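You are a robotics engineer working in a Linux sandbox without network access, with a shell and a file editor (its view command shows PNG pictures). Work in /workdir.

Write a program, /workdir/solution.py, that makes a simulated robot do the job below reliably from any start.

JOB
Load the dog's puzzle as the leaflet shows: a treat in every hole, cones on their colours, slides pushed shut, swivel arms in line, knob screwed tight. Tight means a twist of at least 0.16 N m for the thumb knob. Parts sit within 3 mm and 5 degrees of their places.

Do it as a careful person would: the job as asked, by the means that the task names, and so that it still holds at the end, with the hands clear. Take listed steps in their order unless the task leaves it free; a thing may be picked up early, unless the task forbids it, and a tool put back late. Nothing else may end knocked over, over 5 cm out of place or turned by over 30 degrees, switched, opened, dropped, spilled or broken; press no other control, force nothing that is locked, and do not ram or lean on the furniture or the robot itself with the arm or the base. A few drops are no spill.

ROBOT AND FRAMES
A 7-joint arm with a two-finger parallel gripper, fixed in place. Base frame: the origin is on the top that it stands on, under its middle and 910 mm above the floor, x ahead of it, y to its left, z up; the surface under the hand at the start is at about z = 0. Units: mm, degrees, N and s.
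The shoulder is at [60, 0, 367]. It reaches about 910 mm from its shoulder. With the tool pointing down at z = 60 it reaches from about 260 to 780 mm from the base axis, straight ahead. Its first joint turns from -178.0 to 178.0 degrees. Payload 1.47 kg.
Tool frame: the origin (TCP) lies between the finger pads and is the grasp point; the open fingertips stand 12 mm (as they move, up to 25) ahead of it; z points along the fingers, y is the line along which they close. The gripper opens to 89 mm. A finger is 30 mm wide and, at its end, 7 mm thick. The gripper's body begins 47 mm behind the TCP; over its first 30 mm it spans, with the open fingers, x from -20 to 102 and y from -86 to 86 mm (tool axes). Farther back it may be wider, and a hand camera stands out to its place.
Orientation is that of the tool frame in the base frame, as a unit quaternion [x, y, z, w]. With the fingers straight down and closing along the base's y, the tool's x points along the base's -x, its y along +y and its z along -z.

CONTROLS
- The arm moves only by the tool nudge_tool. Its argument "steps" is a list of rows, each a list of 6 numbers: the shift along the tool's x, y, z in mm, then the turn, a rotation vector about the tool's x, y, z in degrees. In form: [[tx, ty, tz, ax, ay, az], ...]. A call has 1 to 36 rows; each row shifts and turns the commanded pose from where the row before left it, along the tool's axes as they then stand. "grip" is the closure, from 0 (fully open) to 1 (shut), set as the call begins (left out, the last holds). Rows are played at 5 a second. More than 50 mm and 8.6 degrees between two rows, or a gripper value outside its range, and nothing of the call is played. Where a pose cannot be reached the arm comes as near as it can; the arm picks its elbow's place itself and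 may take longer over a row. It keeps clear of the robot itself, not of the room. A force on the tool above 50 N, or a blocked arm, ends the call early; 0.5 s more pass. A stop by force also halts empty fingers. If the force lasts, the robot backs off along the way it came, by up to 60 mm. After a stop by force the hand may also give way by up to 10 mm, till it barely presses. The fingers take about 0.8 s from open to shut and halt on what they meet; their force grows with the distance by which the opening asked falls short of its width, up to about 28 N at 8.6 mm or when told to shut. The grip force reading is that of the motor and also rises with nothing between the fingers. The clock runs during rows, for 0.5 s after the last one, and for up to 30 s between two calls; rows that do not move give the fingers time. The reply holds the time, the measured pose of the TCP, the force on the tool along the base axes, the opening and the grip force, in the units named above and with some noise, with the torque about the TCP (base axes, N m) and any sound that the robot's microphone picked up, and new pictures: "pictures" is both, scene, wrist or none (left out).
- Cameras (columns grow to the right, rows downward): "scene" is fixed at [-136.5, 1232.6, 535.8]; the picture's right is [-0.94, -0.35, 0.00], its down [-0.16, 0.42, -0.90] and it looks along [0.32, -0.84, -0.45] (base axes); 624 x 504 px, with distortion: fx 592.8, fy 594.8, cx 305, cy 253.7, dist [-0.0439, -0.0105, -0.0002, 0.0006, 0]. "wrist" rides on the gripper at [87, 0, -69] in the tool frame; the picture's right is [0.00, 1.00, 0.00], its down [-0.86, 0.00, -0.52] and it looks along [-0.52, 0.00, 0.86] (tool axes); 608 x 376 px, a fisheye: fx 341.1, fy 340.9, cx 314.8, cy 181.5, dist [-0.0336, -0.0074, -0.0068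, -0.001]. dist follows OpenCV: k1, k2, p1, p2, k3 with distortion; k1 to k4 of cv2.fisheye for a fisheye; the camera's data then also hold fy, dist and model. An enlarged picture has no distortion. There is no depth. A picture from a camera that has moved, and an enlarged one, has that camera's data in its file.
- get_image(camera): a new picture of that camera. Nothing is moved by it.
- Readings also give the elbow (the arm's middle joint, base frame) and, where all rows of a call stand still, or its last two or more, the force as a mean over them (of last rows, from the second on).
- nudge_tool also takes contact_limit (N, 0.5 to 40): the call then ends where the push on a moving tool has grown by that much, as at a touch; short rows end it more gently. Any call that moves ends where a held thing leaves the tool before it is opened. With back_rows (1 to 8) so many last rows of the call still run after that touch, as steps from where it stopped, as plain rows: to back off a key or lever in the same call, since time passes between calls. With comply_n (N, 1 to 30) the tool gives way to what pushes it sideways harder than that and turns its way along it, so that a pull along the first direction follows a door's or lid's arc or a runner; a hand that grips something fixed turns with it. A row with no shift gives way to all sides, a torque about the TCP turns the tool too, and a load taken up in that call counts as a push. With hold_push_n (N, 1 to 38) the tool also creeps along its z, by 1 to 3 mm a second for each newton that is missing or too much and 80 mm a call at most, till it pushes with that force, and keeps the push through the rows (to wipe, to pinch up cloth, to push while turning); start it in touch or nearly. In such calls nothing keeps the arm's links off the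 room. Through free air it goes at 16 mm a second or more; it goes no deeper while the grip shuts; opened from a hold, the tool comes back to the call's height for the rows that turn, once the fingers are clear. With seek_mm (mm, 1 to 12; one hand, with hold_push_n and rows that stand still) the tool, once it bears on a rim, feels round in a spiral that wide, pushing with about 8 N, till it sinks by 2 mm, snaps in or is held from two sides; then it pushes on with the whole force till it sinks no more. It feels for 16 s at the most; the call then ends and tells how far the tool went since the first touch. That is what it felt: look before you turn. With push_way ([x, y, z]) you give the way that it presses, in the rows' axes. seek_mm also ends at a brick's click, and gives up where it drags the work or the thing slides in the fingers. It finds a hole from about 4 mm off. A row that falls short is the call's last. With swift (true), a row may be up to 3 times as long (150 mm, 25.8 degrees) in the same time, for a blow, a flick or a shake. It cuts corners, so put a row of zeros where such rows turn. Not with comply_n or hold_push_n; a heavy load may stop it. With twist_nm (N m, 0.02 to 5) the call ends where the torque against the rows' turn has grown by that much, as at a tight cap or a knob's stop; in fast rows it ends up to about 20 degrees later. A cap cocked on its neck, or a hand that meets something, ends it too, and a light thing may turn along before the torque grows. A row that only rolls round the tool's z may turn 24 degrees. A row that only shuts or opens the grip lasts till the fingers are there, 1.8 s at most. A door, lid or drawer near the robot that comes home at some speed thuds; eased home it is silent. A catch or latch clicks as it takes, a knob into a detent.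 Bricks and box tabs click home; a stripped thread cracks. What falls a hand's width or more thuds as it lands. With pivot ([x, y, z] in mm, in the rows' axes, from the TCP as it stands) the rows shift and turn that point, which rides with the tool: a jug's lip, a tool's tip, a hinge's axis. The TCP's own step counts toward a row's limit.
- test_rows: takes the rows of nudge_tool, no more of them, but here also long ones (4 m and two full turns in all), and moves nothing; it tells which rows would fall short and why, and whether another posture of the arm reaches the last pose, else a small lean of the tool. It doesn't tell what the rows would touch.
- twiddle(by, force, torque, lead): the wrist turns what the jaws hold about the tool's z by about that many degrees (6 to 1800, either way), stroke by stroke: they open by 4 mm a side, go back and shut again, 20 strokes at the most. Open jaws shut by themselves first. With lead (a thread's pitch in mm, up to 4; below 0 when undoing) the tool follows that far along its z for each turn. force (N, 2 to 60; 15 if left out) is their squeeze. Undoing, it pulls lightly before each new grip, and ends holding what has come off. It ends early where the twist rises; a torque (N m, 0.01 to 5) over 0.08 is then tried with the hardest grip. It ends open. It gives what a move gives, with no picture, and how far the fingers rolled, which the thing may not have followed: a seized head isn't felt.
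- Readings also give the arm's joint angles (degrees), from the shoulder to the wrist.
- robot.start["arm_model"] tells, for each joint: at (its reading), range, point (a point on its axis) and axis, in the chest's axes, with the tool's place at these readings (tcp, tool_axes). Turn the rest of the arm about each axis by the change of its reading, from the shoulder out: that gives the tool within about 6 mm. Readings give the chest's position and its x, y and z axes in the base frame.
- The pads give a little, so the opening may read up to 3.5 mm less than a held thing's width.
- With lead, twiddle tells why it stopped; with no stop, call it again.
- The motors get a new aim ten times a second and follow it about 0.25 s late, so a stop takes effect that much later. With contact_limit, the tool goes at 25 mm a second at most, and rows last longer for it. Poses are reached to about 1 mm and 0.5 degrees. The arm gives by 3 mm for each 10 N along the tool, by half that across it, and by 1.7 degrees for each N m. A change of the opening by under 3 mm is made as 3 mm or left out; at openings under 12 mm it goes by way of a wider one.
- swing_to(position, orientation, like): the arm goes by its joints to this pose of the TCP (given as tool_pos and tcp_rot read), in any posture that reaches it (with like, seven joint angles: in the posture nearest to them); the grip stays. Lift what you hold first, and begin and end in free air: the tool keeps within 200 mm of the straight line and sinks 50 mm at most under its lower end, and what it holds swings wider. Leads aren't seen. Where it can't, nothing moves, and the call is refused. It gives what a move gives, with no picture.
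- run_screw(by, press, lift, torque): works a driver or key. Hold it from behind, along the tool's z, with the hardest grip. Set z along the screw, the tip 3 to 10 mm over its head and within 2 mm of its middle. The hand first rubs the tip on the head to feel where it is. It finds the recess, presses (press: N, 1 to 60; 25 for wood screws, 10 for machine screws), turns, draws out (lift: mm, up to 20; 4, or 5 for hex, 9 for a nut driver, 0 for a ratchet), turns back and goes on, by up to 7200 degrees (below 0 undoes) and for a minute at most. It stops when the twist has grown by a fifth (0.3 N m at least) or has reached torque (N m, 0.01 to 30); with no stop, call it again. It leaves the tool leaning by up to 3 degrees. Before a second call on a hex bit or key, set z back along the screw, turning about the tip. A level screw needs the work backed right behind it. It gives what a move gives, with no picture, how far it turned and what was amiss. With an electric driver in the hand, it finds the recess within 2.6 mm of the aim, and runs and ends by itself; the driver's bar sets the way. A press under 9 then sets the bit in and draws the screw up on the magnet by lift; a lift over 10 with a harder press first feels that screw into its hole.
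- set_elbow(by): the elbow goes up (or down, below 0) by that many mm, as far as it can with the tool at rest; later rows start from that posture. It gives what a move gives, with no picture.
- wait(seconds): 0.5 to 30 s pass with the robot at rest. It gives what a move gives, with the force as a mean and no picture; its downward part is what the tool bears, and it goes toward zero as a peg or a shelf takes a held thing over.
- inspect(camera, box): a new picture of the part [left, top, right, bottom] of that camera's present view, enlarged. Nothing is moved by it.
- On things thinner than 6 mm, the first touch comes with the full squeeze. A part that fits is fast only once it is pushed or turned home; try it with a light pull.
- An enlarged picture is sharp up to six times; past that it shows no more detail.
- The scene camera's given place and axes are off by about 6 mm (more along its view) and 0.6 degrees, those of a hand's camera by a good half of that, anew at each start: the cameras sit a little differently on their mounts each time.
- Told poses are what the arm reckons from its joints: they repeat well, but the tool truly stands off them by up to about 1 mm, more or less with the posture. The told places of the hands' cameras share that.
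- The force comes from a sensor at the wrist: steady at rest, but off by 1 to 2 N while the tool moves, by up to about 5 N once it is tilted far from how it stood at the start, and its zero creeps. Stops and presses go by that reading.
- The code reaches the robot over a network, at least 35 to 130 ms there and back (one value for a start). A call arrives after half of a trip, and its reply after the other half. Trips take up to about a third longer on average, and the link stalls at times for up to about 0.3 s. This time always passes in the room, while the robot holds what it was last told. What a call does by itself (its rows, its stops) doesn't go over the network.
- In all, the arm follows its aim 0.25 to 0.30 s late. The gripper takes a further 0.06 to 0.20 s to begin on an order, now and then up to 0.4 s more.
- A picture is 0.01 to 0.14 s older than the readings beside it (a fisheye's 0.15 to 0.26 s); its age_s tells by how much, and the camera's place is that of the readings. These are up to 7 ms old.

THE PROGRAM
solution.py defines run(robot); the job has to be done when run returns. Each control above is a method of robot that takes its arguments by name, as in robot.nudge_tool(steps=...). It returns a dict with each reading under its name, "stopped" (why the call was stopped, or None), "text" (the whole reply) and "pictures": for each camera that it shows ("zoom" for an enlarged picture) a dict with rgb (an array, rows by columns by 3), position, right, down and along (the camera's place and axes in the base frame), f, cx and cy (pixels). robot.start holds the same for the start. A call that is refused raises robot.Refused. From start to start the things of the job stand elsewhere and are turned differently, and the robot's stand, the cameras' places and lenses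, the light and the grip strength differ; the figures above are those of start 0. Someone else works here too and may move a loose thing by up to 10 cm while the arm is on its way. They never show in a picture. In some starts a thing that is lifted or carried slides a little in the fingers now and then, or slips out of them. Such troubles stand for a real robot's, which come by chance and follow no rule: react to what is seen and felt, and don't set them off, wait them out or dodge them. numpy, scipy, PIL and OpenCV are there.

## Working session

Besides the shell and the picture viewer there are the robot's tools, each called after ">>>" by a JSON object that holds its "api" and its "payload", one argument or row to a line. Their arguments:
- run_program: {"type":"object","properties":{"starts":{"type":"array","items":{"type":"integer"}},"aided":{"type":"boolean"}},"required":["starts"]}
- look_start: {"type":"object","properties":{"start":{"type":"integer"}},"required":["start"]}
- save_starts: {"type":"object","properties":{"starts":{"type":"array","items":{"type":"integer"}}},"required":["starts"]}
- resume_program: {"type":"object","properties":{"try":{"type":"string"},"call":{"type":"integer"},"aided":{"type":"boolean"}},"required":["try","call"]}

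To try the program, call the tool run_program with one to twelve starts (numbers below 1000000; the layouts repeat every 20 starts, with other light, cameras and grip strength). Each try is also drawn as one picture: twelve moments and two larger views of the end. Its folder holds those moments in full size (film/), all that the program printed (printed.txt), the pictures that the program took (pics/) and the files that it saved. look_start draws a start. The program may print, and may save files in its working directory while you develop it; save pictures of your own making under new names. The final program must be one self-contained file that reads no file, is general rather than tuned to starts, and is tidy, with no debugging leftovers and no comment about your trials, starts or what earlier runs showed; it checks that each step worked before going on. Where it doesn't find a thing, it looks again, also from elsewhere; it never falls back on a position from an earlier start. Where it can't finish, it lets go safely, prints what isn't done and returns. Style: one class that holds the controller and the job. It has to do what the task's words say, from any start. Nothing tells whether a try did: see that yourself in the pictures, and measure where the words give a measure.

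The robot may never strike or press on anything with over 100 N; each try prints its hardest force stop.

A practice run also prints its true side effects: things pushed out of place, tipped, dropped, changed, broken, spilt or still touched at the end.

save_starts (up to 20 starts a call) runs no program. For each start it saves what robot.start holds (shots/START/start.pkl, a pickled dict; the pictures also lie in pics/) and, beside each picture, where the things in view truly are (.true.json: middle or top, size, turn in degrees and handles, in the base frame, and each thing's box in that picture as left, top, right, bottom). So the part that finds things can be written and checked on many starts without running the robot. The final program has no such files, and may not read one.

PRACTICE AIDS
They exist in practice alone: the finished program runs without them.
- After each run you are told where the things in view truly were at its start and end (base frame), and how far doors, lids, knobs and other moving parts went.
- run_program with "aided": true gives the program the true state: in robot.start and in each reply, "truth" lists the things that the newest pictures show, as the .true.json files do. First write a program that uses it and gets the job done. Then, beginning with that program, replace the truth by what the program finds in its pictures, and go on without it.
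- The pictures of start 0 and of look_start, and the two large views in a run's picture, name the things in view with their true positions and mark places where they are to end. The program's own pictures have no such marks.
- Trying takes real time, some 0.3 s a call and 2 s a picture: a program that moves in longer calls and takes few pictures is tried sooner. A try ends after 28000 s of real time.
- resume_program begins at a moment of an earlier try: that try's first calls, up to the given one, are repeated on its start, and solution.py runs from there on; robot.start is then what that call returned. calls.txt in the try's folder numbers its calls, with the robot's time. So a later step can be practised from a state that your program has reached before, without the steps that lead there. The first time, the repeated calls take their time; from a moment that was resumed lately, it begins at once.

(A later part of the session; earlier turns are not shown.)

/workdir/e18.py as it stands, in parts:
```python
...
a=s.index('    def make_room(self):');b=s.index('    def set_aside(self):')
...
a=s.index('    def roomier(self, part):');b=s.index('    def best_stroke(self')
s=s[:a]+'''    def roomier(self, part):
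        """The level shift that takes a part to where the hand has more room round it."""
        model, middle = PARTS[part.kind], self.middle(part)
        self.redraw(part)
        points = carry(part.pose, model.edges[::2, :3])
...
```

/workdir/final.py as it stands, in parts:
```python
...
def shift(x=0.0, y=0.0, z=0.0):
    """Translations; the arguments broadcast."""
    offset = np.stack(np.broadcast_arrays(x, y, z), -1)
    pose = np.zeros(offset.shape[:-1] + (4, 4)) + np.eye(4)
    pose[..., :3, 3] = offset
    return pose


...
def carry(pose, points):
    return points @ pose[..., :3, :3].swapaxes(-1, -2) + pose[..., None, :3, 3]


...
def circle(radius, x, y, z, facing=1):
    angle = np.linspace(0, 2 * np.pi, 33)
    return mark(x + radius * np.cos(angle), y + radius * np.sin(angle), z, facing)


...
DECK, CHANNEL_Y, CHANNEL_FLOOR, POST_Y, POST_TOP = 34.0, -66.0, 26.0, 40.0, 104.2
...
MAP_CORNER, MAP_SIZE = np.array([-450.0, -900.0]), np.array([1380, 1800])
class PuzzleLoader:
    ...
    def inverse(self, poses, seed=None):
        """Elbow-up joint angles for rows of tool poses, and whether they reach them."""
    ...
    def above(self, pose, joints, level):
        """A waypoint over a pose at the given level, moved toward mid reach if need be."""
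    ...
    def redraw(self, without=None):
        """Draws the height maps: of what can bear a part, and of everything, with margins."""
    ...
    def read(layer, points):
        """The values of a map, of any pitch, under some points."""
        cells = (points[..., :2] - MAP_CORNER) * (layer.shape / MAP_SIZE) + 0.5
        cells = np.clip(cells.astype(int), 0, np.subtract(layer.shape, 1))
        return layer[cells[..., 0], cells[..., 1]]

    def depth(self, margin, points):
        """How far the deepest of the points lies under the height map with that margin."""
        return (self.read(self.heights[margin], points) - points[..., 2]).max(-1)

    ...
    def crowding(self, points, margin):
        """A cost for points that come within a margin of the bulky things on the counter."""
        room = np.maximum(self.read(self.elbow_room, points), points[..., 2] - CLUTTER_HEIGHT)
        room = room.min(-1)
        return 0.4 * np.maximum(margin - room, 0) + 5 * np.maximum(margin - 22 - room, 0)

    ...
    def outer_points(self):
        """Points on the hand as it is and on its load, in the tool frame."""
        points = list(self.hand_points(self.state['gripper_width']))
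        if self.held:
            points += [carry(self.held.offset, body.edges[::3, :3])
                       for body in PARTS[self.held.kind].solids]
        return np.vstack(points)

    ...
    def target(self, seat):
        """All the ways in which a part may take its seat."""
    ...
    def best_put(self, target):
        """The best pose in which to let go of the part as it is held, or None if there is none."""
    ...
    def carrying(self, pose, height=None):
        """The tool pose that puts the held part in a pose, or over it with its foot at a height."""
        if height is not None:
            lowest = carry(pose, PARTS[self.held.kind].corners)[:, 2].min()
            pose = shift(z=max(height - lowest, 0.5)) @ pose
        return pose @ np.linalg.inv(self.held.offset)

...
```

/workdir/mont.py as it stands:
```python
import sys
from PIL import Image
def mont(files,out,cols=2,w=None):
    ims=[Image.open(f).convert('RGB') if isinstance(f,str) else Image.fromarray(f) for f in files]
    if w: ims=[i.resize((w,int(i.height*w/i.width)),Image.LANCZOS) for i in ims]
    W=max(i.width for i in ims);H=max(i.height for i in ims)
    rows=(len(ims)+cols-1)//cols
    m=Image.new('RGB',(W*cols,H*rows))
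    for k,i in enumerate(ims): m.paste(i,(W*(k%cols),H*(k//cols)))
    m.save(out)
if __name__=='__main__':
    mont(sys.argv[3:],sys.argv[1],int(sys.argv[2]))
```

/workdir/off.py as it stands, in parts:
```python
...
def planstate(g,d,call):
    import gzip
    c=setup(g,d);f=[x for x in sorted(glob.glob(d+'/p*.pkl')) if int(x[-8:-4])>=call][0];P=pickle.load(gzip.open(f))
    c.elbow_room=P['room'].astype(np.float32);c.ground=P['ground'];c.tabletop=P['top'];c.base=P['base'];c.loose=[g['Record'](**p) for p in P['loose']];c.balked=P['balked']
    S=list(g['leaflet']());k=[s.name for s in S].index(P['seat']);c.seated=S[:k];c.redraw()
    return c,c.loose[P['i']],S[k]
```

```bash
cd /workdir; cat src/f_job.py | tail -n +331; cat dbg.py
```

```text
            if not self.see_base():
                self.find_base()
            self.redraw()

    def draw_base(self, offset):
        """Shifts the base by its post; returns how far it went."""
        grips = shift(0, POST_Y, POST_TOP - 17) @ turn(Z, np.arange(0, 360, 15)) @ FLIP
        hold = self.best_stroke(grips, self.base, shift(*offset) @ self.base, 3 * PLAY)
        self.redraw()
        if hold is None or norm(offset) < 1:
            return 0
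        self.open_to(3 * PLAY)
        if not (self.approach(shift(z=70) @ self.base @ hold) and self.see_base()):
            return 0
        grip, went = self.base @ hold, np.zeros(2)
        if self.approach(shift(z=70) @ grip) and self.lower(grip):
            self.open_to(0)
            self.feel(shift(*offset) @ grip, 2, 30)
            self.open_to(3 * PLAY)
            went = (self.tool() - grip)[:2, 3]
            self.base = shift(*went) @ self.base
        self.rise(70)
        return norm(went)

    def set_aside(self):
        """Sets the held part down on a free spot; it is then a loose part again."""
        kind = self.held.kind
        for attempt in range(5):
            if not self.holding():
                break
            self.see_held()
            spot = self.best_put(self.spare_target(PARTS[kind], self.aim @ self.held.offset))
            if spot is None:
                break
            goal = self.carrying(spot)
            if not (self.approach(shift(z=40) @ goal) and self.holding()):
                continue
            self.see_held()
            if attempt < 2 and norm(gap(goal, self.carrying(spot))[3:]) > 6:
                continue
            goal[:3, 3] += (spot - goal @ self.held.offset)[:3, 3]
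            self.lower(goal, 1.5 if kind == 'treat' else 6)
            if self.tool()[2, 3] - goal[2, 3] < 10 and self.holding():
                self.loose.append(Record(kind=kind, pose=spot, merit=2.0, misses=0))
                self.let_go()
                self.redraw()
                return True
            self.balked.append(goal)
            self.rise(40)
        return False

    def abandon(self):
        """Lowers the held part as it is, till it touches something, and lets go of it there."""
        corners = carry(self.aim @ self.held.offset, PARTS[self.held.kind].corners)
        self.feel(shift(z=self.depth(0, corners) - 3) @ self.aim)
        self.let_go()

    # ---------------------------------------------------------------- the job

    def look_round(self, offset):
        """Surveys the counter anew and lists the loose parts."""
        self.open_to(FULL_OPENING)
        views = self.survey(offset)
        if self.base is None and not self.calibrate(views):
            self.base = None
            return False
        self.loose = [part for part in self.loose if part.merit > CREDIBLE]
        self.chart(views)
        self.take_stock(views)
        return True

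    def fetch(self, kind):
        """A loose part of that kind, measured closely, or None; one on the base goes first."""
        for offset in (None, 20, 10):
            if offset is not None:
                self.look_round(offset)
            for _ in range(3):
                parts = [part for part in self.likeliest(kind) if part.merit > 0.6]
                if not parts:
                    break
                part = self.study(max(parts, key=lambda part: part.merit - part.misses
                                      + (self.read(self.support, self.middle(part)) > MAT_HEIGHT)))
                if part is not None:
                    return part
        return None

    def bring(self, part, seat, attempt):
        """Takes a part to its seat, or nearer to that; whether it is now there or has gone astray."""
        plan = self.plan(part, seat, attempt)
        if plan is None or not self.pick(part, plan):
            part.misses += 0.5
            if plan is None or (plan.cost > 80 and part.misses > 0.5):
                self.drag(part, self.roomier(part))
            return False
        if plan.direct:
            self.place(seat)
        if self.holding() and self.set_aside():
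            return False
        if self.holding():
            self.abandon()
        return True

    def fill(self, seat):
        """Fills one seat, beginning anew after each mishap; returns the part's misfit."""
        released = False
        for attempt in range(11):
            if released or seat.kind in self.strays:
                part = self.check(seat)
                seen = part.misfit < np.inf
                if seen:
                    self.supersede(part)
                if part.misfit < 1 or (seen and (attempt > 6 or seat.kind in ('slide', 'knob'))):
                    return part.misfit
                self.strays.add(seat.kind)
                if seen:
                    self.loose.append(part)
                    if seat.kind == 'treat' and self.plan(part, seat, 0) is None:
                        self.coax(part, seat)
                        continue
                elif released:
                    self.look_round(0)
            self.make_room()
            if attempt and seat.kind == 'treat':
                self.straighten()
            part = self.fetch(seat.kind)
            if part is None:
                break
            released = self.bring(part, seat, attempt)
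        return np.inf

    def align(self, seat):
        """Turns a swivel arm or the lid into line by pinching its end."""
        model = PARTS[seat.kind]
        grips = (self.base @ seat.pose @ self.spins(model) @ shift(36, 0, model.side[1] - 9) @ FLIP
                 @ shift(z=-self.fingertip(model.width)))
        grip = grips[self.arm_strain(grips).argmin()]
        self.open_to(FULL_OPENING)
        above = shift(z=POST_TOP + 30 - seat.pose[2, 3]) @ grip
        if self.approach(above):
            self.trim(above)
            if self.lower(grip):
                self.open_to(model.width - 1)
                self.open_to(model.width + 2 * PLAY)
            self.line(above, 15)

    def straighten(self):
        """Turns back what has swivelled out of line; returns the misfits of all that can swivel."""
        misfits = {}
        for seat in self.seated:
            if PARTS[seat.kind].span and self.held is None:
                misfits[seat.name] = self.check(seat).misfit
                if misfits[seat.name] > 1:
                    self.align(seat)
                    misfits[seat.name] = self.check(seat).misfit
        return misfits

    def withdraw(self):
        """Sets down what the hand holds and takes the hand clear."""
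        if self.holding() and not self.set_aside() and self.holding():
            self.abandon()
        self.sweep([(heading(self.aim[:3, 3] - self.shoulder), 440, 12)])

    def load(self):
        seats, misfits = list(leaflet()), {}
        try:
            self.line(shift(z=420 - self.aim[2, 3]) @ self.aim)
            if any(self.look_round(offset) for offset in (0, 20)):
                for seat in seats:
                    misfits[seat.name] = self.fill(seat)
                    if misfits[seat.name] == np.inf:
                        break
                    self.seated.append(seat)
                    self.redraw()
            misfits.update(self.straighten())
        except self.robot.Refused as refusal:
            print('The robot refused a move:', refusal)
        self.withdraw()
        undone = [seat.name for seat in seats
                  if misfits.get(seat.name, np.inf) > 1 or (seat.kind == 'knob' and not self.tight)]
        print('Not done: ' + ', '.join(undone) if undone else 'The puzzle is loaded.')


def run(robot):
    PuzzleLoader(robot).load()


# ---- development only
import pickle, time, functools, traceback
np.set_printoptions(precision=1, suppress=True, linewidth=250)
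LOG = open('log.txt', 'w'); DEPTH = [0]; VIEWS = []
def brief(v):
    if isinstance(v, np.ndarray):
        if v.shape == (4, 4): return f'<{v[:3,3]} y{heading(v[:,0]):.1f} t{min(tilt(v),180-tilt(v)) if tilt(v)>135 else tilt(v):.1f}>'
        return str(v) if v.size < 13 else f'arr{v.shape}'
    if isinstance(v, Record):
        if hasattr(v, 'rgb'): return f'v{v.n}'
        if hasattr(v, 'name'): return v.name
        if hasattr(v, 'corners'): return getattr(v, 'colour', 'body')
        return '{' + ' '.join(f'{k}={brief(x)}' for k, x in vars(v).items() if k in ('kind', 'pose', 'offset', 'cost', 'direct', 'merit', 'hold', 'misfit')) + '}'
    if isinstance(v, (list, tuple)): return '[' + ','.join(brief(x) for x in v[:8]) + ']'
    if isinstance(v, (float, np.floating)): return f'{v:.2f}'
    return str(v)[:60]
def log(*a): print('  ' * DEPTH[0], *a, file=LOG, flush=True, sep='')
def traced(name, head=False):
    f = getattr(PuzzleLoader, name, None)
    if f is None: return
    @functools.wraps(f)
    def g(self, *a, **k):
        t = time.process_time()
        args = ' '.join([brief(x) for x in a] + [f'{n}={brief(x)}' for n, x in k.items() if n not in ('cover', 'axes', 'slack')])
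        if head: log(f'>{name} {args} @{self.state["t"]} #{CALLS[0]}'); DEPTH[0] += 1
        try: r = f(self, *a, **k)
        finally: DEPTH[0] -= head
        log(f'<{name} ' if head else f'{name} {args} ', '-> ', brief(r), f' ({time.process_time()-t:.1f})')
        return r
    setattr(PuzzleLoader, name, g)
CALLS = [0]
class Spy:
    def __init__(s, r): s.r = r; s.start = r.start; s.Refused = r.Refused
    def __getattr__(s, n):
        def g(**k):
            try: r = getattr(s.r, n)(**k)
            except s.r.Refused as e: log(f'!! {n} refused {np.array(k.get("position",0))} {np.array(k.get("like",0))} {str(e)[:200]}'); raise
            CALLS[0] += 1
            extra = [l for l in r['text'].split('\n') if any(w in l for w in ('sound', 'heard', 'microphone', 'thud', 'click'))]
            if r.get('stopped') or extra or 'grip' in k or n == 'twiddle':
                log(f'. #{CALLS[0]} {n} g={k.get("grip",-1):.2f} {r.get("tool_pos")} F{r.get("ft_force")} w{r.get("gripper_width")} {r.get("grasp_force")}N {(r.get("stopped") or "")[:110]} {extra or ""} {r.get("fingers rolled","")}')
            return r
        return g
_record = PuzzleLoader.record
def record(self, picture):
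    v = _record(self, picture); v.n = len(VIEWS)
    VIEWS.append(None)
    pickle.dump(dict(pic=picture, state={k: self.state[k] for k in ('tool_pos', 'tcp_rot', 'gripper_width', 'joint angles')}, held=self.held and dict(kind=self.held.kind, offset=self.held.offset), hand_eye=self.hand_eye, base=self.base, balance=self.balance, call=CALLS[0],
                     loose=[dict(kind=p.kind, pose=p.pose) for p in self.loose], seated=[getattr(s, 'name', '') for s in self.seated]), open(f'v{v.n:03d}.pkl', 'wb'))
    return v
PuzzleLoader.record = record
for n in 'look_round calibrate study fill pick place set_aside find_base tighten align check line_up push_shut drag coax make_room'.split(): traced(n, True)
for n in 'measure plan see_base see_held lower best_stroke best_put'.split(): traced(n)
_fit = PuzzleLoader.fit
def fit(self, model, pose, views, *a, **k):
    r = _fit(self, model, pose, views, *a, **k)
    import sys
    who = sys._getframe(1).f_code.co_name
    if who == 'see_seat': SEAT.append(round(r[1], 2))
    elif who not in ('recognise', 'measure', 'lies_there'): log(f'fit {who} {brief(views)} {r[1]:.2f} d{gap(pose, r[0])}')
    return r
PuzzleLoader.fit = fit
SEAT = []
_see_seat = PuzzleLoader.see_seat
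def see_seat(self, seat):
    SEAT.clear(); r = _see_seat(self, seat)
    log(f'fit see_seat [v{len(VIEWS)-1}] {max(SEAT):.2f} n{len(SEAT)} first {SEAT[0]} ', '' if r is None else gap(self.base @ seat.pose, r))
    return r
PuzzleLoader.see_seat = see_seat
_travel = PuzzleLoader.travel
def travel(self, goal):
    r = _travel(self, goal)
    if not r: log('travel failed ', brief(goal))
    return r
PuzzleLoader.travel = travel
_plan = PuzzleLoader.plan
def plan(self, part, seat, attempt):
    pickle.dump(dict(room=self.elbow_room.astype(np.float16), ground=self.ground.astype(np.uint8), top=self.tabletop, loose=[vars(p) for p in self.loose], i=[p is part for p in self.loose].index(True), base=self.base, seat=seat.name, balked=self.balked), gzip.open(f'p{CALLS[0]:04d}.pkl', 'wb'))
    return _plan(self, part, seat, attempt)
PuzzleLoader.plan = plan
import gzip

_follow = PuzzleLoader.follow
def follow(self, leg):
    t = self.state['t']; r = _follow(self, leg)
    STAT['straight' if leg.straight else 'glide' if leg.tight.any() else 'swing'] += self.state['t'] - t
    if not r or leg.cost > 100: log(f'leg {"straight" if leg.straight else "curved"} tight {leg.tight}/{len(leg.poses)} cost {leg.cost:.0f} {self.state["t"]-t:.0f}s -> {r} {brief(leg.poses[-1])}')
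    return r
PuzzleLoader.follow = follow
STAT = dict(straight=0, glide=0, swing=0)
```

```bash
cd /workdir; cat src/e_plan.py; sed -n 40,66p src/c_move.py
```

```text
    # ---------------------------------------------------------------- planning grasps

    def grasps(self, model):
        """Tool poses in a part's frame, by orientation and placement, and how poorly they hold."""
        spin, pitch = np.reshape(np.meshgrid(model.spins, np.arange(-130, 131, 10)), (2, -1, 1))
        aside, height = np.reshape(np.meshgrid(model.aside, np.arange(2, model.side[1] + 7, 2)), (2, -1))
        tip = self.fingertip(model.width)
        holds = turn(Z, spin) @ shift(aside, 0, height) @ turn(Y, pitch) @ FLIP @ shift(z=-tip)
        length = deepest = 0
        for x in np.arange(-model.span, model.span + 1, 4):
            side = shift(x, 0, np.arange(*model.side, 0.5) + 0.25)[:, :3, 3]
            local = carry(np.linalg.inv(holds), side)
            on_pad = np.clip((14 - abs(local[..., 0])) / 7, 0, 1) * (local[..., 2] < tip - 1.5)
            length = np.maximum(length, 0.5 * on_pad.sum(-1))
            deepest = np.maximum(deepest, (on_pad * (tip - local[..., 2])).max(-1))
        corner = height - 15 * abs(np.sin(np.radians(pitch)))
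        return holds, (30 / (length + 0.01) + abs(aside) / 4 + 2 * np.maximum(7 - deepest, 0)
                       + BLOCKED * ((length < 3.5) | (corner < model.lowest)))

    def pokes(self, opening):
        """Attitudes of the empty hand, and the x, y and z of its fingers' ends in each."""
        bearing, lean, spin = np.reshape(np.mgrid[0:360:30, 0:51:10, 0:360:15], (3, -1))
        attitudes = turn(Z, bearing) @ turn(Y, lean) @ turn(Z, spin) @ FLIP
        attitudes = attitudes[(lean > 0) | (bearing == 0)]
        fingers = self.fingers(opening)
        ends = carry(attitudes, self.lattice(fingers[0:2] + fingers[4:6], 1.5, faces=2))
        return attitudes, *np.moveaxis(ends, 2, 0)

    def pushes(self):
        """Tool poses in a slide's frame in which the fingers meet its knob squarely."""
        attitudes, x, y, z = self.pokes(PLAY)
        holds = []
        for height in (16.5, 13.5, 10):
            up = height - z.min(1)
            low, high = (np.where(z + up[:, None] < top, x, -np.inf) for top in (23.5, 27))
            nose = low > low.max(1, keepdims=True) - 1
            poses = shift(-8 - low.max(1), -(y * nose).sum(1) / nose.sum(1), up) @ attitudes
            holds.append(poses[high.max(1) - low.max(1) < 2.5])
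        return np.vstack(holds)

    def presses(self):
        """Tool poses in which the shut fingers come down on the origin."""
        attitudes, x, y, z = self.pokes(0)
        nose = z < z.min(1, keepdims=True) + 1
        x, y = ((along * nose).sum(1) / nose.sum(1) for along in (x, y))
        return shift(-x, -y, -z.min(1)) @ attitudes

    def hand_strain(self, poses, width, fall, run_up):
        """Costs for rows of tool poses round a part, and how far each has to be raised."""
        ends, rest = self.hand_points(width + PLAY)
        ends[:, 2] += self.fingertip(width) - self.fingertip(width + PLAY)
        ends = carry(poses, ends)
        sunk = self.depth(2, ends) + 1.5
        lift = np.clip(sunk, 0, fall)
        clear = self.depth(0, ends) + 0.5 <= lift
        ends, rest = (points + lift[clear, None, None] * Z
                      for points in (ends[clear], carry(poses[clear], rest)))
        hand = np.concatenate([ends, rest], 1)
        drawn_back = self.clearance(hand - run_up * poses[clear, None, :3, 2])
        plate = np.maximum(self.clearance(hand), np.minimum(self.clearance(hand, PLATE), drawn_back))
        cost = np.full(len(poses), BLOCKED)
        cost[clear] = (lift[clear] + np.clip(self.depth(6, ends) + 3.5, 0, 8)
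                       + 80 * (sunk[clear] > fall) + 120 * (self.depth(6, rest) > -2)
                       + BLOCKED * ((self.depth(2, rest) > -1) | (plate < 2))
                       + 2 * np.clip(self.depth(12, rest) + 8, 0, 15)
                       + 0.2 * np.clip(self.depth(22, rest) + 20, 0, 30)
                       + np.maximum(11 - plate, 0) ** 2 + self.crowding(hand, 30))
        return cost, lift

    def arm_strain(self, poses):
        """Costs for rows of tool poses that the arm has to come down to."""
        joints, reached = self.inverse(poses)
        reached &= self.inverse(shift(z=70) @ poses, joints)[1]
        margin = np.minimum(joints - self.arm.limits[0], self.arm.limits[1] - joints).min(1)
        cost = (self.cramped(joints) + np.maximum(13 - margin, 0) ** 2 / 4 + abs(joints[:, 6]) / 200
                + np.maximum(45 - joints[:, 3], 0) / 2)
        for pose in self.balked:
            way = gap(pose, poses)
            cost += 120 * ((norm(way[:, :2]) < 30) & (norm(way[:, 3:]) < 18))
        return cost + BLOCKED * ~reached

    def strain(self, places, holds, wanted, width, steepest, fall=0, run_up=0):
        """Costs and lifts, by orientation, placement and place, of holding a part at some places.

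        Only the wanted holds are weighed, and only with the tool tilted by steepest at most.
        """
        poses = places @ holds[:, :, None]
        lean = tilt(poses @ FLIP)
        live = wanted[..., None] & (lean <= steepest)
        cost, lift = np.full(live.shape, BLOCKED), np.zeros(live.shape)
        cells = np.argwhere(live)
        for first in range(0, len(cells), 250):
            chunk = tuple(cells[first:first + 250].T)
            cost[chunk], lift[chunk] = self.hand_strain(poses[chunk], width, fall, run_up)
        cost += (lean / 10) ** 2
        way, place = np.nonzero(cost.min(1) < BLOCKED)
        if len(way):
            best = way, cost.argmin(1)[way, place], place
            cost[way, :, place] += self.arm_strain(shift(z=lift[best]) @ poses[best])[:, None]
        return cost, lift

    @staticmethod
    def spins(model):
        """The turns about its axis that leave a part as it was."""
        return turn(Z, np.arange(0, 360, 15 if model.round else 180))

    def target(self, seat):
        """All the ways in which a part may take its seat."""
        model = PARTS[seat.kind]
        places = np.vstack(self.base @ seat.entries[:, None] @ self.spins(model))
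        overhung = self.clearance(carry(places, model.edges[:, :3])) < 4
        onward = norm(places[:, :3, 3] - (self.base @ seat.pose)[:3, 3])
        return Record(places=places, cost=BLOCKED * overhung + (onward - onward.min()) / 3,
                      fall=seat.fall, coaxial=seat.kind == 'knob')

    def spare_target(self, model, pose):
        """Poses on free, level spots in which a part can be left for a better grasp."""
        points = self.grid(20).reshape(-1, 3)
        points = points[abs(norm((points - self.shoulder)[:, :2]) - 440) < 110]
        points[:, 2] = self.read(self.ground, points)
        cost = norm(points - pose[:3, 3]) / 25 + self.crowding(points[:, None], 170)
        cost += 40 * (self.read(self.tabletop, points[:, None] + 180 * COMPASS) == 0).mean(1)
        for radius, penalty in ((0, BLOCKED), (22, BLOCKED), (45, 200), (70, 20), (100, 4)):
            ring = points[:, None] + radius * COMPASS
            uneven = self.read(self.heights[12], ring) != points[:, 2:]
            uneven |= self.read(self.ground, ring) != points[:, 2:]
            cost += penalty * (uneven | (self.read(self.tabletop, ring) == 0)).any(1)
        leans = {0: 0, model.rights: 8}
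        leans.update({lean: 45 + lean / 2.5 for lean in model.rests if 80 < lean < tilt(pose) + 10})
        places, costs = [], []
        for _ in range(2):
            spot, spot_cost = points[cost.argmin()], cost.min()
            cost += 500 * (norm(points - spot) < 150)
            for lean, lean_cost in leans.items():
                poses = np.array([self.resting(model, spot, yaw, lean) for yaw in range(0, 360, 30)])
                later = np.zeros(len(poses))
                if lean > 80:           # it must lie so that it can be stood up next
                    hold = (shift(z=model.side[1]) @ turn(Y, 50 - lean) @ turn(Z, 180) @ FLIP
                            @ shift(z=-self.fingertip(model.width)))
                    later = self.arm_strain(poses @ hold) + self.crowding(
                        carry(poses @ hold, self.hand_points(model.width)[1]), 40)
                places += [poses, poses @ turn(Z, 180)]
                costs += [later + spot_cost + lean_cost] * 2
        return Record(places=np.vstack(places), cost=np.concatenate(costs),
                      fall=2 * model.round, coaxial=False)

    def put_strain(self, target, holds, wanted, model, steepest):
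        """Costs and lifts, by orientation, placement and place, of bringing a part to a target."""
        if target.coaxial:
            wanted = wanted & (norm(np.linalg.inv(holds)[..., :2, 3]) < 1.5)
            steepest = 2.5
        cost, lift = self.strain(target.places, holds, wanted, model.width, steepest, target.fall)
        return cost + target.cost, lift

    def plan(self, part, seat, attempt):
        """The grasp that takes a part best to its seat, or else to a spare spot; None if none does.

        The more attempts a seat has taken, the less is expected of a spare spot. A cone that the
        camera sees end on can't be measured well enough in the fingers to be seated.
        """
        model = PARTS[part.kind]
        holds, slackness = self.grasps(model)
        spins = self.spins(model)
        sight = unit((holds @ self.lens.mount)[..., :3, 3] - model.middle)
        end_on = np.clip(20 * (abs(sight[..., 2]) - 0.9), 0, 1) * (part.kind in RINGS)
        self.redraw(part)
        best = Record(cost=400, hold=None)
        for steepest, direct, enough in ((22, True, 40), (66, True, 90), (66, False, 0)):
            if direct:
                picks, _ = self.strain(part.pose @ spins, holds, slackness < BLOCKED, model.width,
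                                       steepest, run_up=RUN_UP)
            target = self.target(seat) if direct else self.spare_target(model, part.pose)
            cost = slackness + picks.min(2)
            puts, _ = self.put_strain(target, holds, cost < best.cost, model, steepest)
            cost += puts.min(2) + (70 * end_on if direct else 50 + 50 * min(attempt, 3))
            index = np.unravel_index(cost.argmin(), cost.shape)
            if cost[index] < best.cost:
                best = Record(cost=cost[index], hold=holds[index], direct=direct,
                              spin=spins[picks[index].argmin()])
            if best.cost < enough:
                break
        self.redraw()
        return None if best.hold is None else best

    def best_put(self, target):
        """The best pose in which to let go of the part as it is held, or None if there is none."""
        hold = np.linalg.inv(self.held.offset)
        cost, lift = self.put_strain(target, hold[None, None], np.ones((1, 1), bool),
                                     PARTS[self.held.kind], 70)
        swivel = norm(gap(self.aim, target.places @ hold)[:, 3:])
        cost = cost[0, 0] + swivel / 60 + 12 * (swivel > 6)
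        index = cost.argmin()
        return None if cost[index] > 400 else shift(z=lift[0, 0, index]) @ target.places[index]

    def roomier(self, part):
        """The level shift that takes a part to where the hand has more room round it."""
        model, middle = PARTS[part.kind], self.middle(part)
        self.redraw(part)
        points = carry(part.pose, model.edges[::2, :3])
        floor = points[:, 2].min()
        points += 2 * unit(middle - points)
        points[:, 2] = floor + 5
        offsets = self.slidings(points, 100)
        points = points + offsets[:, None]
        cost = (norm(offsets) / 5 + np.maximum(60 - self.clearance(points), 0)
                + 40 * (self.read(self.support, points) < floor - 4).mean(1))
        for margin in (6, 12, 22, 45):
            cost += 15 * (self.read(self.heights[margin], points) > floor + 5).mean(1)
        yaws = np.arange(90, 450, 180 if model.span or tilt(part.pose) > 45 else 45)
        grips = (shift(*middle) @ turn(Z, heading(part.pose[:, 1]) + yaws) @ FLIP
                 @ shift(z=2 - self.fingertip(model.width)))
        strain = self.strain(shift(*offsets.T), grips[:, None], np.ones((len(grips), 1), bool),
                             model.width, 1)[0]
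        self.redraw()
        best = offsets[(cost + np.minimum(strain.min((0, 1)), 150)).argmin()]
        return unit(best) * min(norm(best), 26) if model.round else best

    def best_stroke(self, holds, start, end, opening):
        """Of some tool poses in a thing's frame, the best for shifting it from one pose to another."""
        places = np.r_[start[None], between(start, end, 12, 90)]
        cost = self.strain(places, holds[:, None], np.ones((len(holds), 1), bool),
                           opening - PLAY, 60)[0][:, 0]
        cost = cost.max(1) + cost.mean(1)
        return holds[cost.argmin()] if cost.min() < BLOCKED else None
    def fingertip(opening):
        """How far the fingertips stand ahead of the TCP; they swing on links."""
        return np.sqrt(57.4 ** 2 - (opening - 17) ** 2 / 4) - 32.2

    def fingers(self, opening):
        tip, half = self.fingertip(opening), opening / 2
        return [body for side in (-1, 1) for body in (
            block(-15, 15, side * half, side * (half + 7), tip - 39, tip),
            block(-9, 9, side * (half + 7), side * (half + 14), tip - 39, tip - 11),
            block(-15, 15, side * (half + 1), side * (half + 18), tip - 52, tip - 39),
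            block(-15, 15, side * (half - 8), side * (half + 42), tip - 100, tip - 52))]

    def forward(self, joints):
        """Tool poses, and the joints' places and axes, for rows of joint angles."""
        frames, places, axes = np.eye(4) + np.zeros((len(joints), 1, 1)), [], []
        for point, axis, angle in zip(self.arm.points, self.arm.axes, (joints - self.arm.at).T):
            places.append(frames[:, :3, :3] @ point + frames[:, :3, 3])
            axes.append(frames[:, :3, :3] @ axis)
            frames = frames @ (shift(*point) @ turn(axis, angle) @ shift(*-point))
        return frames @ self.arm.tool, np.stack(places, 1), np.stack(axes, 1)

    def inverse(self, poses, seed=None):
        """Elbow-up joint angles for rows of tool poses, and whether they reach them."""
        if seed is None:
            joints = np.tile([0.0, 10, 0, 120, 0, 50, 0], (len(poses), 1))
            joints[:, 0] = heading(poses[:, :3, 3] - 200 * poses[:, :3, 2] - self.shoulder)
            rest = self.forward(joints)[0][:, :3, :3].swapaxes(1, 2) @ poses[:, :3, :3]
```

```bash
cd /workdir; grep -n "#69[0-9]\|#70[0-9]\|#71[0-2]" runs/040_start68/log.txt | head -3; awk 'NR>=1' runs/040_start68/log.txt | grep -n ">fill red" ; sed -n '/>fill red/,+45p' runs/040_start68/log.txt | cut -c1-230
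```

```text
479:  >pick {kind=red pose=<[729.9  26.    0.2] y3.9 t0.0> merit=2.00} {cost=2.23 hold=<[ 0.   0.  37.8] y0.0 t0.0> direct=True} @1112.6 #694
480:    . #695 nudge_tool g=0.44 [728.9, 26.6, 173.5] F[0.4, -0.4, -0.6] w48.6 0.0N   
483:    . #703 nudge_tool g=0.57 [729.9, 26.4, 37.3] F[-0.2, -0.4, -0.3] w42.2 18.6N   
472:>fill red cone @1092.6 #684
>fill red cone @1092.6 #684
  >make_room  @1092.6 #684
  <make_room -> None (0.0)
  >study {kind=red pose=<[731.   26.1  -1.3] y3.3 t1.4> merit=2.04} @1092.6 #684
    measure {kind=red pose=<[731.   26.1  -1.3] y3.3 t1.4> merit=2.04} [v165,v167] -> 1.00 (0.1)
  <study -> {kind=red pose=<[729.9  26.    0.2] y3.9 t0.0> merit=2.00} (3.8)
  plan {kind=red pose=<[729.9  26.    0.2] y3.9 t0.0> merit=2.00} red cone 0 -> {cost=2.23 hold=<[ 0.   0.  37.8] y0.0 t0.0> direct=True} (2.5)
  >pick {kind=red pose=<[729.9  26.    0.2] y3.9 t0.0> merit=2.00} {cost=2.23 hold=<[ 0.   0.  37.8] y0.0 t0.0> direct=True} @1112.6 #694
    . #695 nudge_tool g=0.44 [728.9, 26.6, 173.5] F[0.4, -0.4, -0.6] w48.6 0.0N   
    fit pick [v168] 0.99 d[ 0.1  0.3 -0.2 -0.   0.  -0. ]
    lower <[729.9  26.3  37.9] y-11.1 t0.0> -> True (0.0)
    . #703 nudge_tool g=0.57 [729.9, 26.4, 37.3] F[-0.2, -0.4, -0.3] w42.2 18.6N   
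  <pick -> True (0.1)
  >place red cone @1134.8 #706
    best_put {cost=arr(24,)} -> <[341.1 -69.1  24.2] y-16.4 t0.1> (0.1)
    >line_up red cone <[341.1 -69.1  24.2] y-16.4 t0.1> @1134.8 #706
      . #708 nudge_tool g=-1.00 [729.2, 27.0, 359.8] F[0.2, -0.4, -0.5] w37.2 0.0N stopped in row 1: the held thing left the tool; the commanded pose is now the measured one ['heard: thud, thud'] 
      leg straight tight False/1 cost 0 3s -> False <[729.9  26.3 360. ] y-11.1 t0.0>
      travel failed <[341. -69. 160.] y-16.4 t0.1>
    <line_up -> None (0.2)
    fit see_held [v169] 0.26 d[ 0.5 -0.3  0.3  0.   0.2 -0. ]
    fit see_held [v169] 0.24 d[ 0.6 -0.4  1.4 -0.3 -2.9  0. ]
    fit see_held [v169] 0.21 d[ 0.3 -0.4 -0.4  0.7  2.8  0. ]
    fit see_held [v169] 0.27 d[-0.  -0.2  0.1  0.5  1.9 -0. ]
    fit see_held [v169] 0.19 d[ 0.8 -0.5  1.2  0.4  1.7  0. ]
    fit see_held [v169] 0.31 d[ 0.2 -0.6  1.4 -0.1 -1.6 -0.1]
    fit see_held [v169] 0.32 d[ 1.8 -0.3 -1.4  0.1  0.7  0. ]
    fit see_held [v169] 0.17 d[ 0.8 -0.1  0.2 -0.1  0.1  0. ]
    fit see_held [v169] 0.31 d[-0.3 -1.2 -0.5 -0.7 -1.4 -0.2]
    fit see_held [v169] 0.29 d[-0.6 -1.3  1.9 -0.7 -0.7 -0.5]
    fit see_held [v169] 0.31 d[ 0.8  0.1 -1.1  0.2  1.1  0.2]
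    fit see_held [v169] 0.27 d[-0.1 -0.2  0.1  0.5  2.3  0.3]
    fit see_held [v169] 0.38 d[ 0.5 -0.7  1.6  0.4  1.2  0.5]
    fit see_held [v169] 0.26 d[-0.3 -0.4  1.2  1.2 -0.9 -1.1]
    fit see_held [v169] 0.30 d[ 0.5 -1.9 -0.8 -2.9  2.7  0.2]
    fit see_held [v169] 0.21 d[-0.5 -0.8 -0.4  0.6  2.3 -0.1]
    see_held  -> False (0.2)
  <place -> None (0.5)
  >check red cone @1149.9 #711
    fit see_base [v170] 0.93 d[-0.6  0.3  0.1 -0.   0.  -0. ]
    see_base  -> True (0.1)
    fit see_seat [v171] 0.50 n31 first 0.23 
    fit see_base [v172] 0.95 d[ 0.8 -0.3  0.5 -0.1 -0.   0. ]
    see_base  -> True (0.1)
    fit see_seat [v173] 0.53 n31 first 0.27 
    fit see_base [v174] 0.91 d[-0.2 -0.  -0.8 -0.  -0.  -0. ]
```

```bash
cd /workdir; cat > t50.py <<'E'
from off import *
G={}; exec(open('final.py').read(),G); globals().update({k:v for k,v in G.items() if k not in('Record',)})
c,part,seat=planstate(G,'runs/040_start68',690)
plan=c.plan(part,seat,0)
pose=part.pose@plan.spin@plan.hold
c.loose=[p for p in c.loose if p is not part]
c.held=G['Record'](kind=part.kind,offset=np.linalg.inv(plan.hold)); c.redraw()
c.aim=shift(z=45)@pose
j=c.inverse(c.aim[None])[0][0]
c.state=dict(c.state); c.state['joint angles']=j; c.state['gripper_width']=42
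entry=c.best_put(c.target(seat)); low=c.carrying(entry,seat.rim+18)
goal=c.above(low,c.inverse(low[None])[0][0],low[2,3]+POST_TOP-seat.rim)[0][0]
(end,),_=c.inverse(goal[None]); print(c.aim[:3,3],goal[:3,3],j,end)
top=max(c.aim[2,3],goal[2,3])
for extra,level in enumerate([None,*np.minimum(top+np.arange(0,360,40),max(top,440))]):
    stops=[] if level is None else [*c.above(c.aim,j,level),*c.above(goal,end,level)]
    stops=[(c.aim,j),*stops,(goal,end)]
    legs=[leg for pair in zip(stops,stops[1:]) for leg in c.legs(*pair)]
    print(level,12*extra+sum(l.cost for l in legs),[(round(l.cost),int(l.tight),len(l.poses)) for l in legs])
    if extra in (1,2):
        for l in legs:
            pts=carry(l.poses,c.outer_points())
            print('   ',l.poses[:,:3,3].round().tolist()[::3],c.crowding(pts,30).round(),np.clip(c.depth(22,pts)+20,0,20).round())
im=np.clip(c.elbow_room,0,255).astype(np.uint8); im=cv2.cvtColor(im,cv2.COLOR_GRAY2BGR)
for p,col in ((c.aim,(0,0,255)),(goal,(0,255,0))): cv2.circle(im,tuple(int(x) for x in ((p[:2,3]-MAP_CORNER)/2)[::-1]),5,col,-1)
cv2.imwrite('pics/a.png',im[::-1,::-1])
E
python t50.py
```

```text
[729.87  26.04  83.06] [341.04 -69.03 160.05] [ 2.23 57.9  -0.   69.86 -0.   52.25 13.3 ] [-13.78 -15.23  -0.   164.98  -0.11  30.21   2.73]
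None 271.10703125 [(271, 1, 19), (0, 0, 4)]
160.04722009131154 258.3609375 [(4, 1, 3), (242, 1, 18), (0, 0, 5)]
    [[730.0, 26.0, 109.0]] [0. 0. 0.] [0. 0. 0.]
    [[720.0, 18.0, 165.0], [686.0, -6.0, 179.0], [644.0, -27.0, 189.0], [595.0, -44.0, 195.0], [542.0, -58.0, 196.0], [484.0, -67.0, 192.0]] [ 0.  0.  0.  2.  6.  9. 37. 37. 13.  7.  9. 63. 21.  6.  3.  0.  0.  0.] [0. 0. 0. 0. 0. 0. 0. 0. 0. 0. 0. 0. 0. 0. 0. 0. 0. 0.]
    [[424.0, -71.0, 182.0], [362.0, -70.0, 166.0]] [0. 0. 0. 0. 0.] [0. 0. 0. 0. 0.]
200.04722009131154 187.96484375 [(6, 1, 4), (158, 1, 18), (0, 0, 4), (0, 0, 2)]
    [[730.0, 26.0, 112.0], [730.0, 26.0, 200.0]] [0. 0. 0. 0.] [0. 0. 0. 0.]
    [[719.0, 17.0, 208.0], [682.0, -7.0, 227.0], [636.0, -29.0, 240.0], [584.0, -46.0, 247.0], [527.0, -59.0, 247.0], [466.0, -67.0, 239.0]] [ 0.  0.  0.  3.  7.  7. 13.  7.  5.  8. 41. 28.  7.  3.  0.  0.  0.  0.] [0. 0. 0. 0. 0. 0. 0. 0. 0. 0. 0. 0. 0. 0. 0. 0. 0. 0.]
    [[403.0, -71.0, 224.0], [341.0, -69.0, 200.0]] [0. 0. 0. 0.] [0. 0. 0. 0.]
    [[341.0, -69.0, 180.0]] [0. 0.] [0. 0.]
240.04722009131154 120.64272097338888 [(9, 1, 6), (76, 1, 17), (0, 0, 5), (0, 0, 3)]
280.04722009131154 98.90498885187782 [(10, 1, 7), (40, 1, 13), (0, 0, 10), (0, 0, 5)]
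320.04722009131154 87.0 [(12, 1, 8), (15, 1, 10), (0, 0, 13), (0, 0, 6)]
360.04722009131154 90.0 [(14, 1, 9), (0, 0, 1), (0, 0, 6), (4, 1, 3), (0, 0, 15), (0, 0, 7)]
400.04722009131154 87.0 [(3, 1, 2), (0, 0, 9), (0, 0, 21), (0, 0, 9)]
440.0 97.5 [(2, 1, 1), (0, 0, 12), (0, 0, 19), (0, 0, 10)]
440.0 109.5 [(2, 1, 1), (0, 0, 12), (0, 0, 19), (0, 0, 10)]
```

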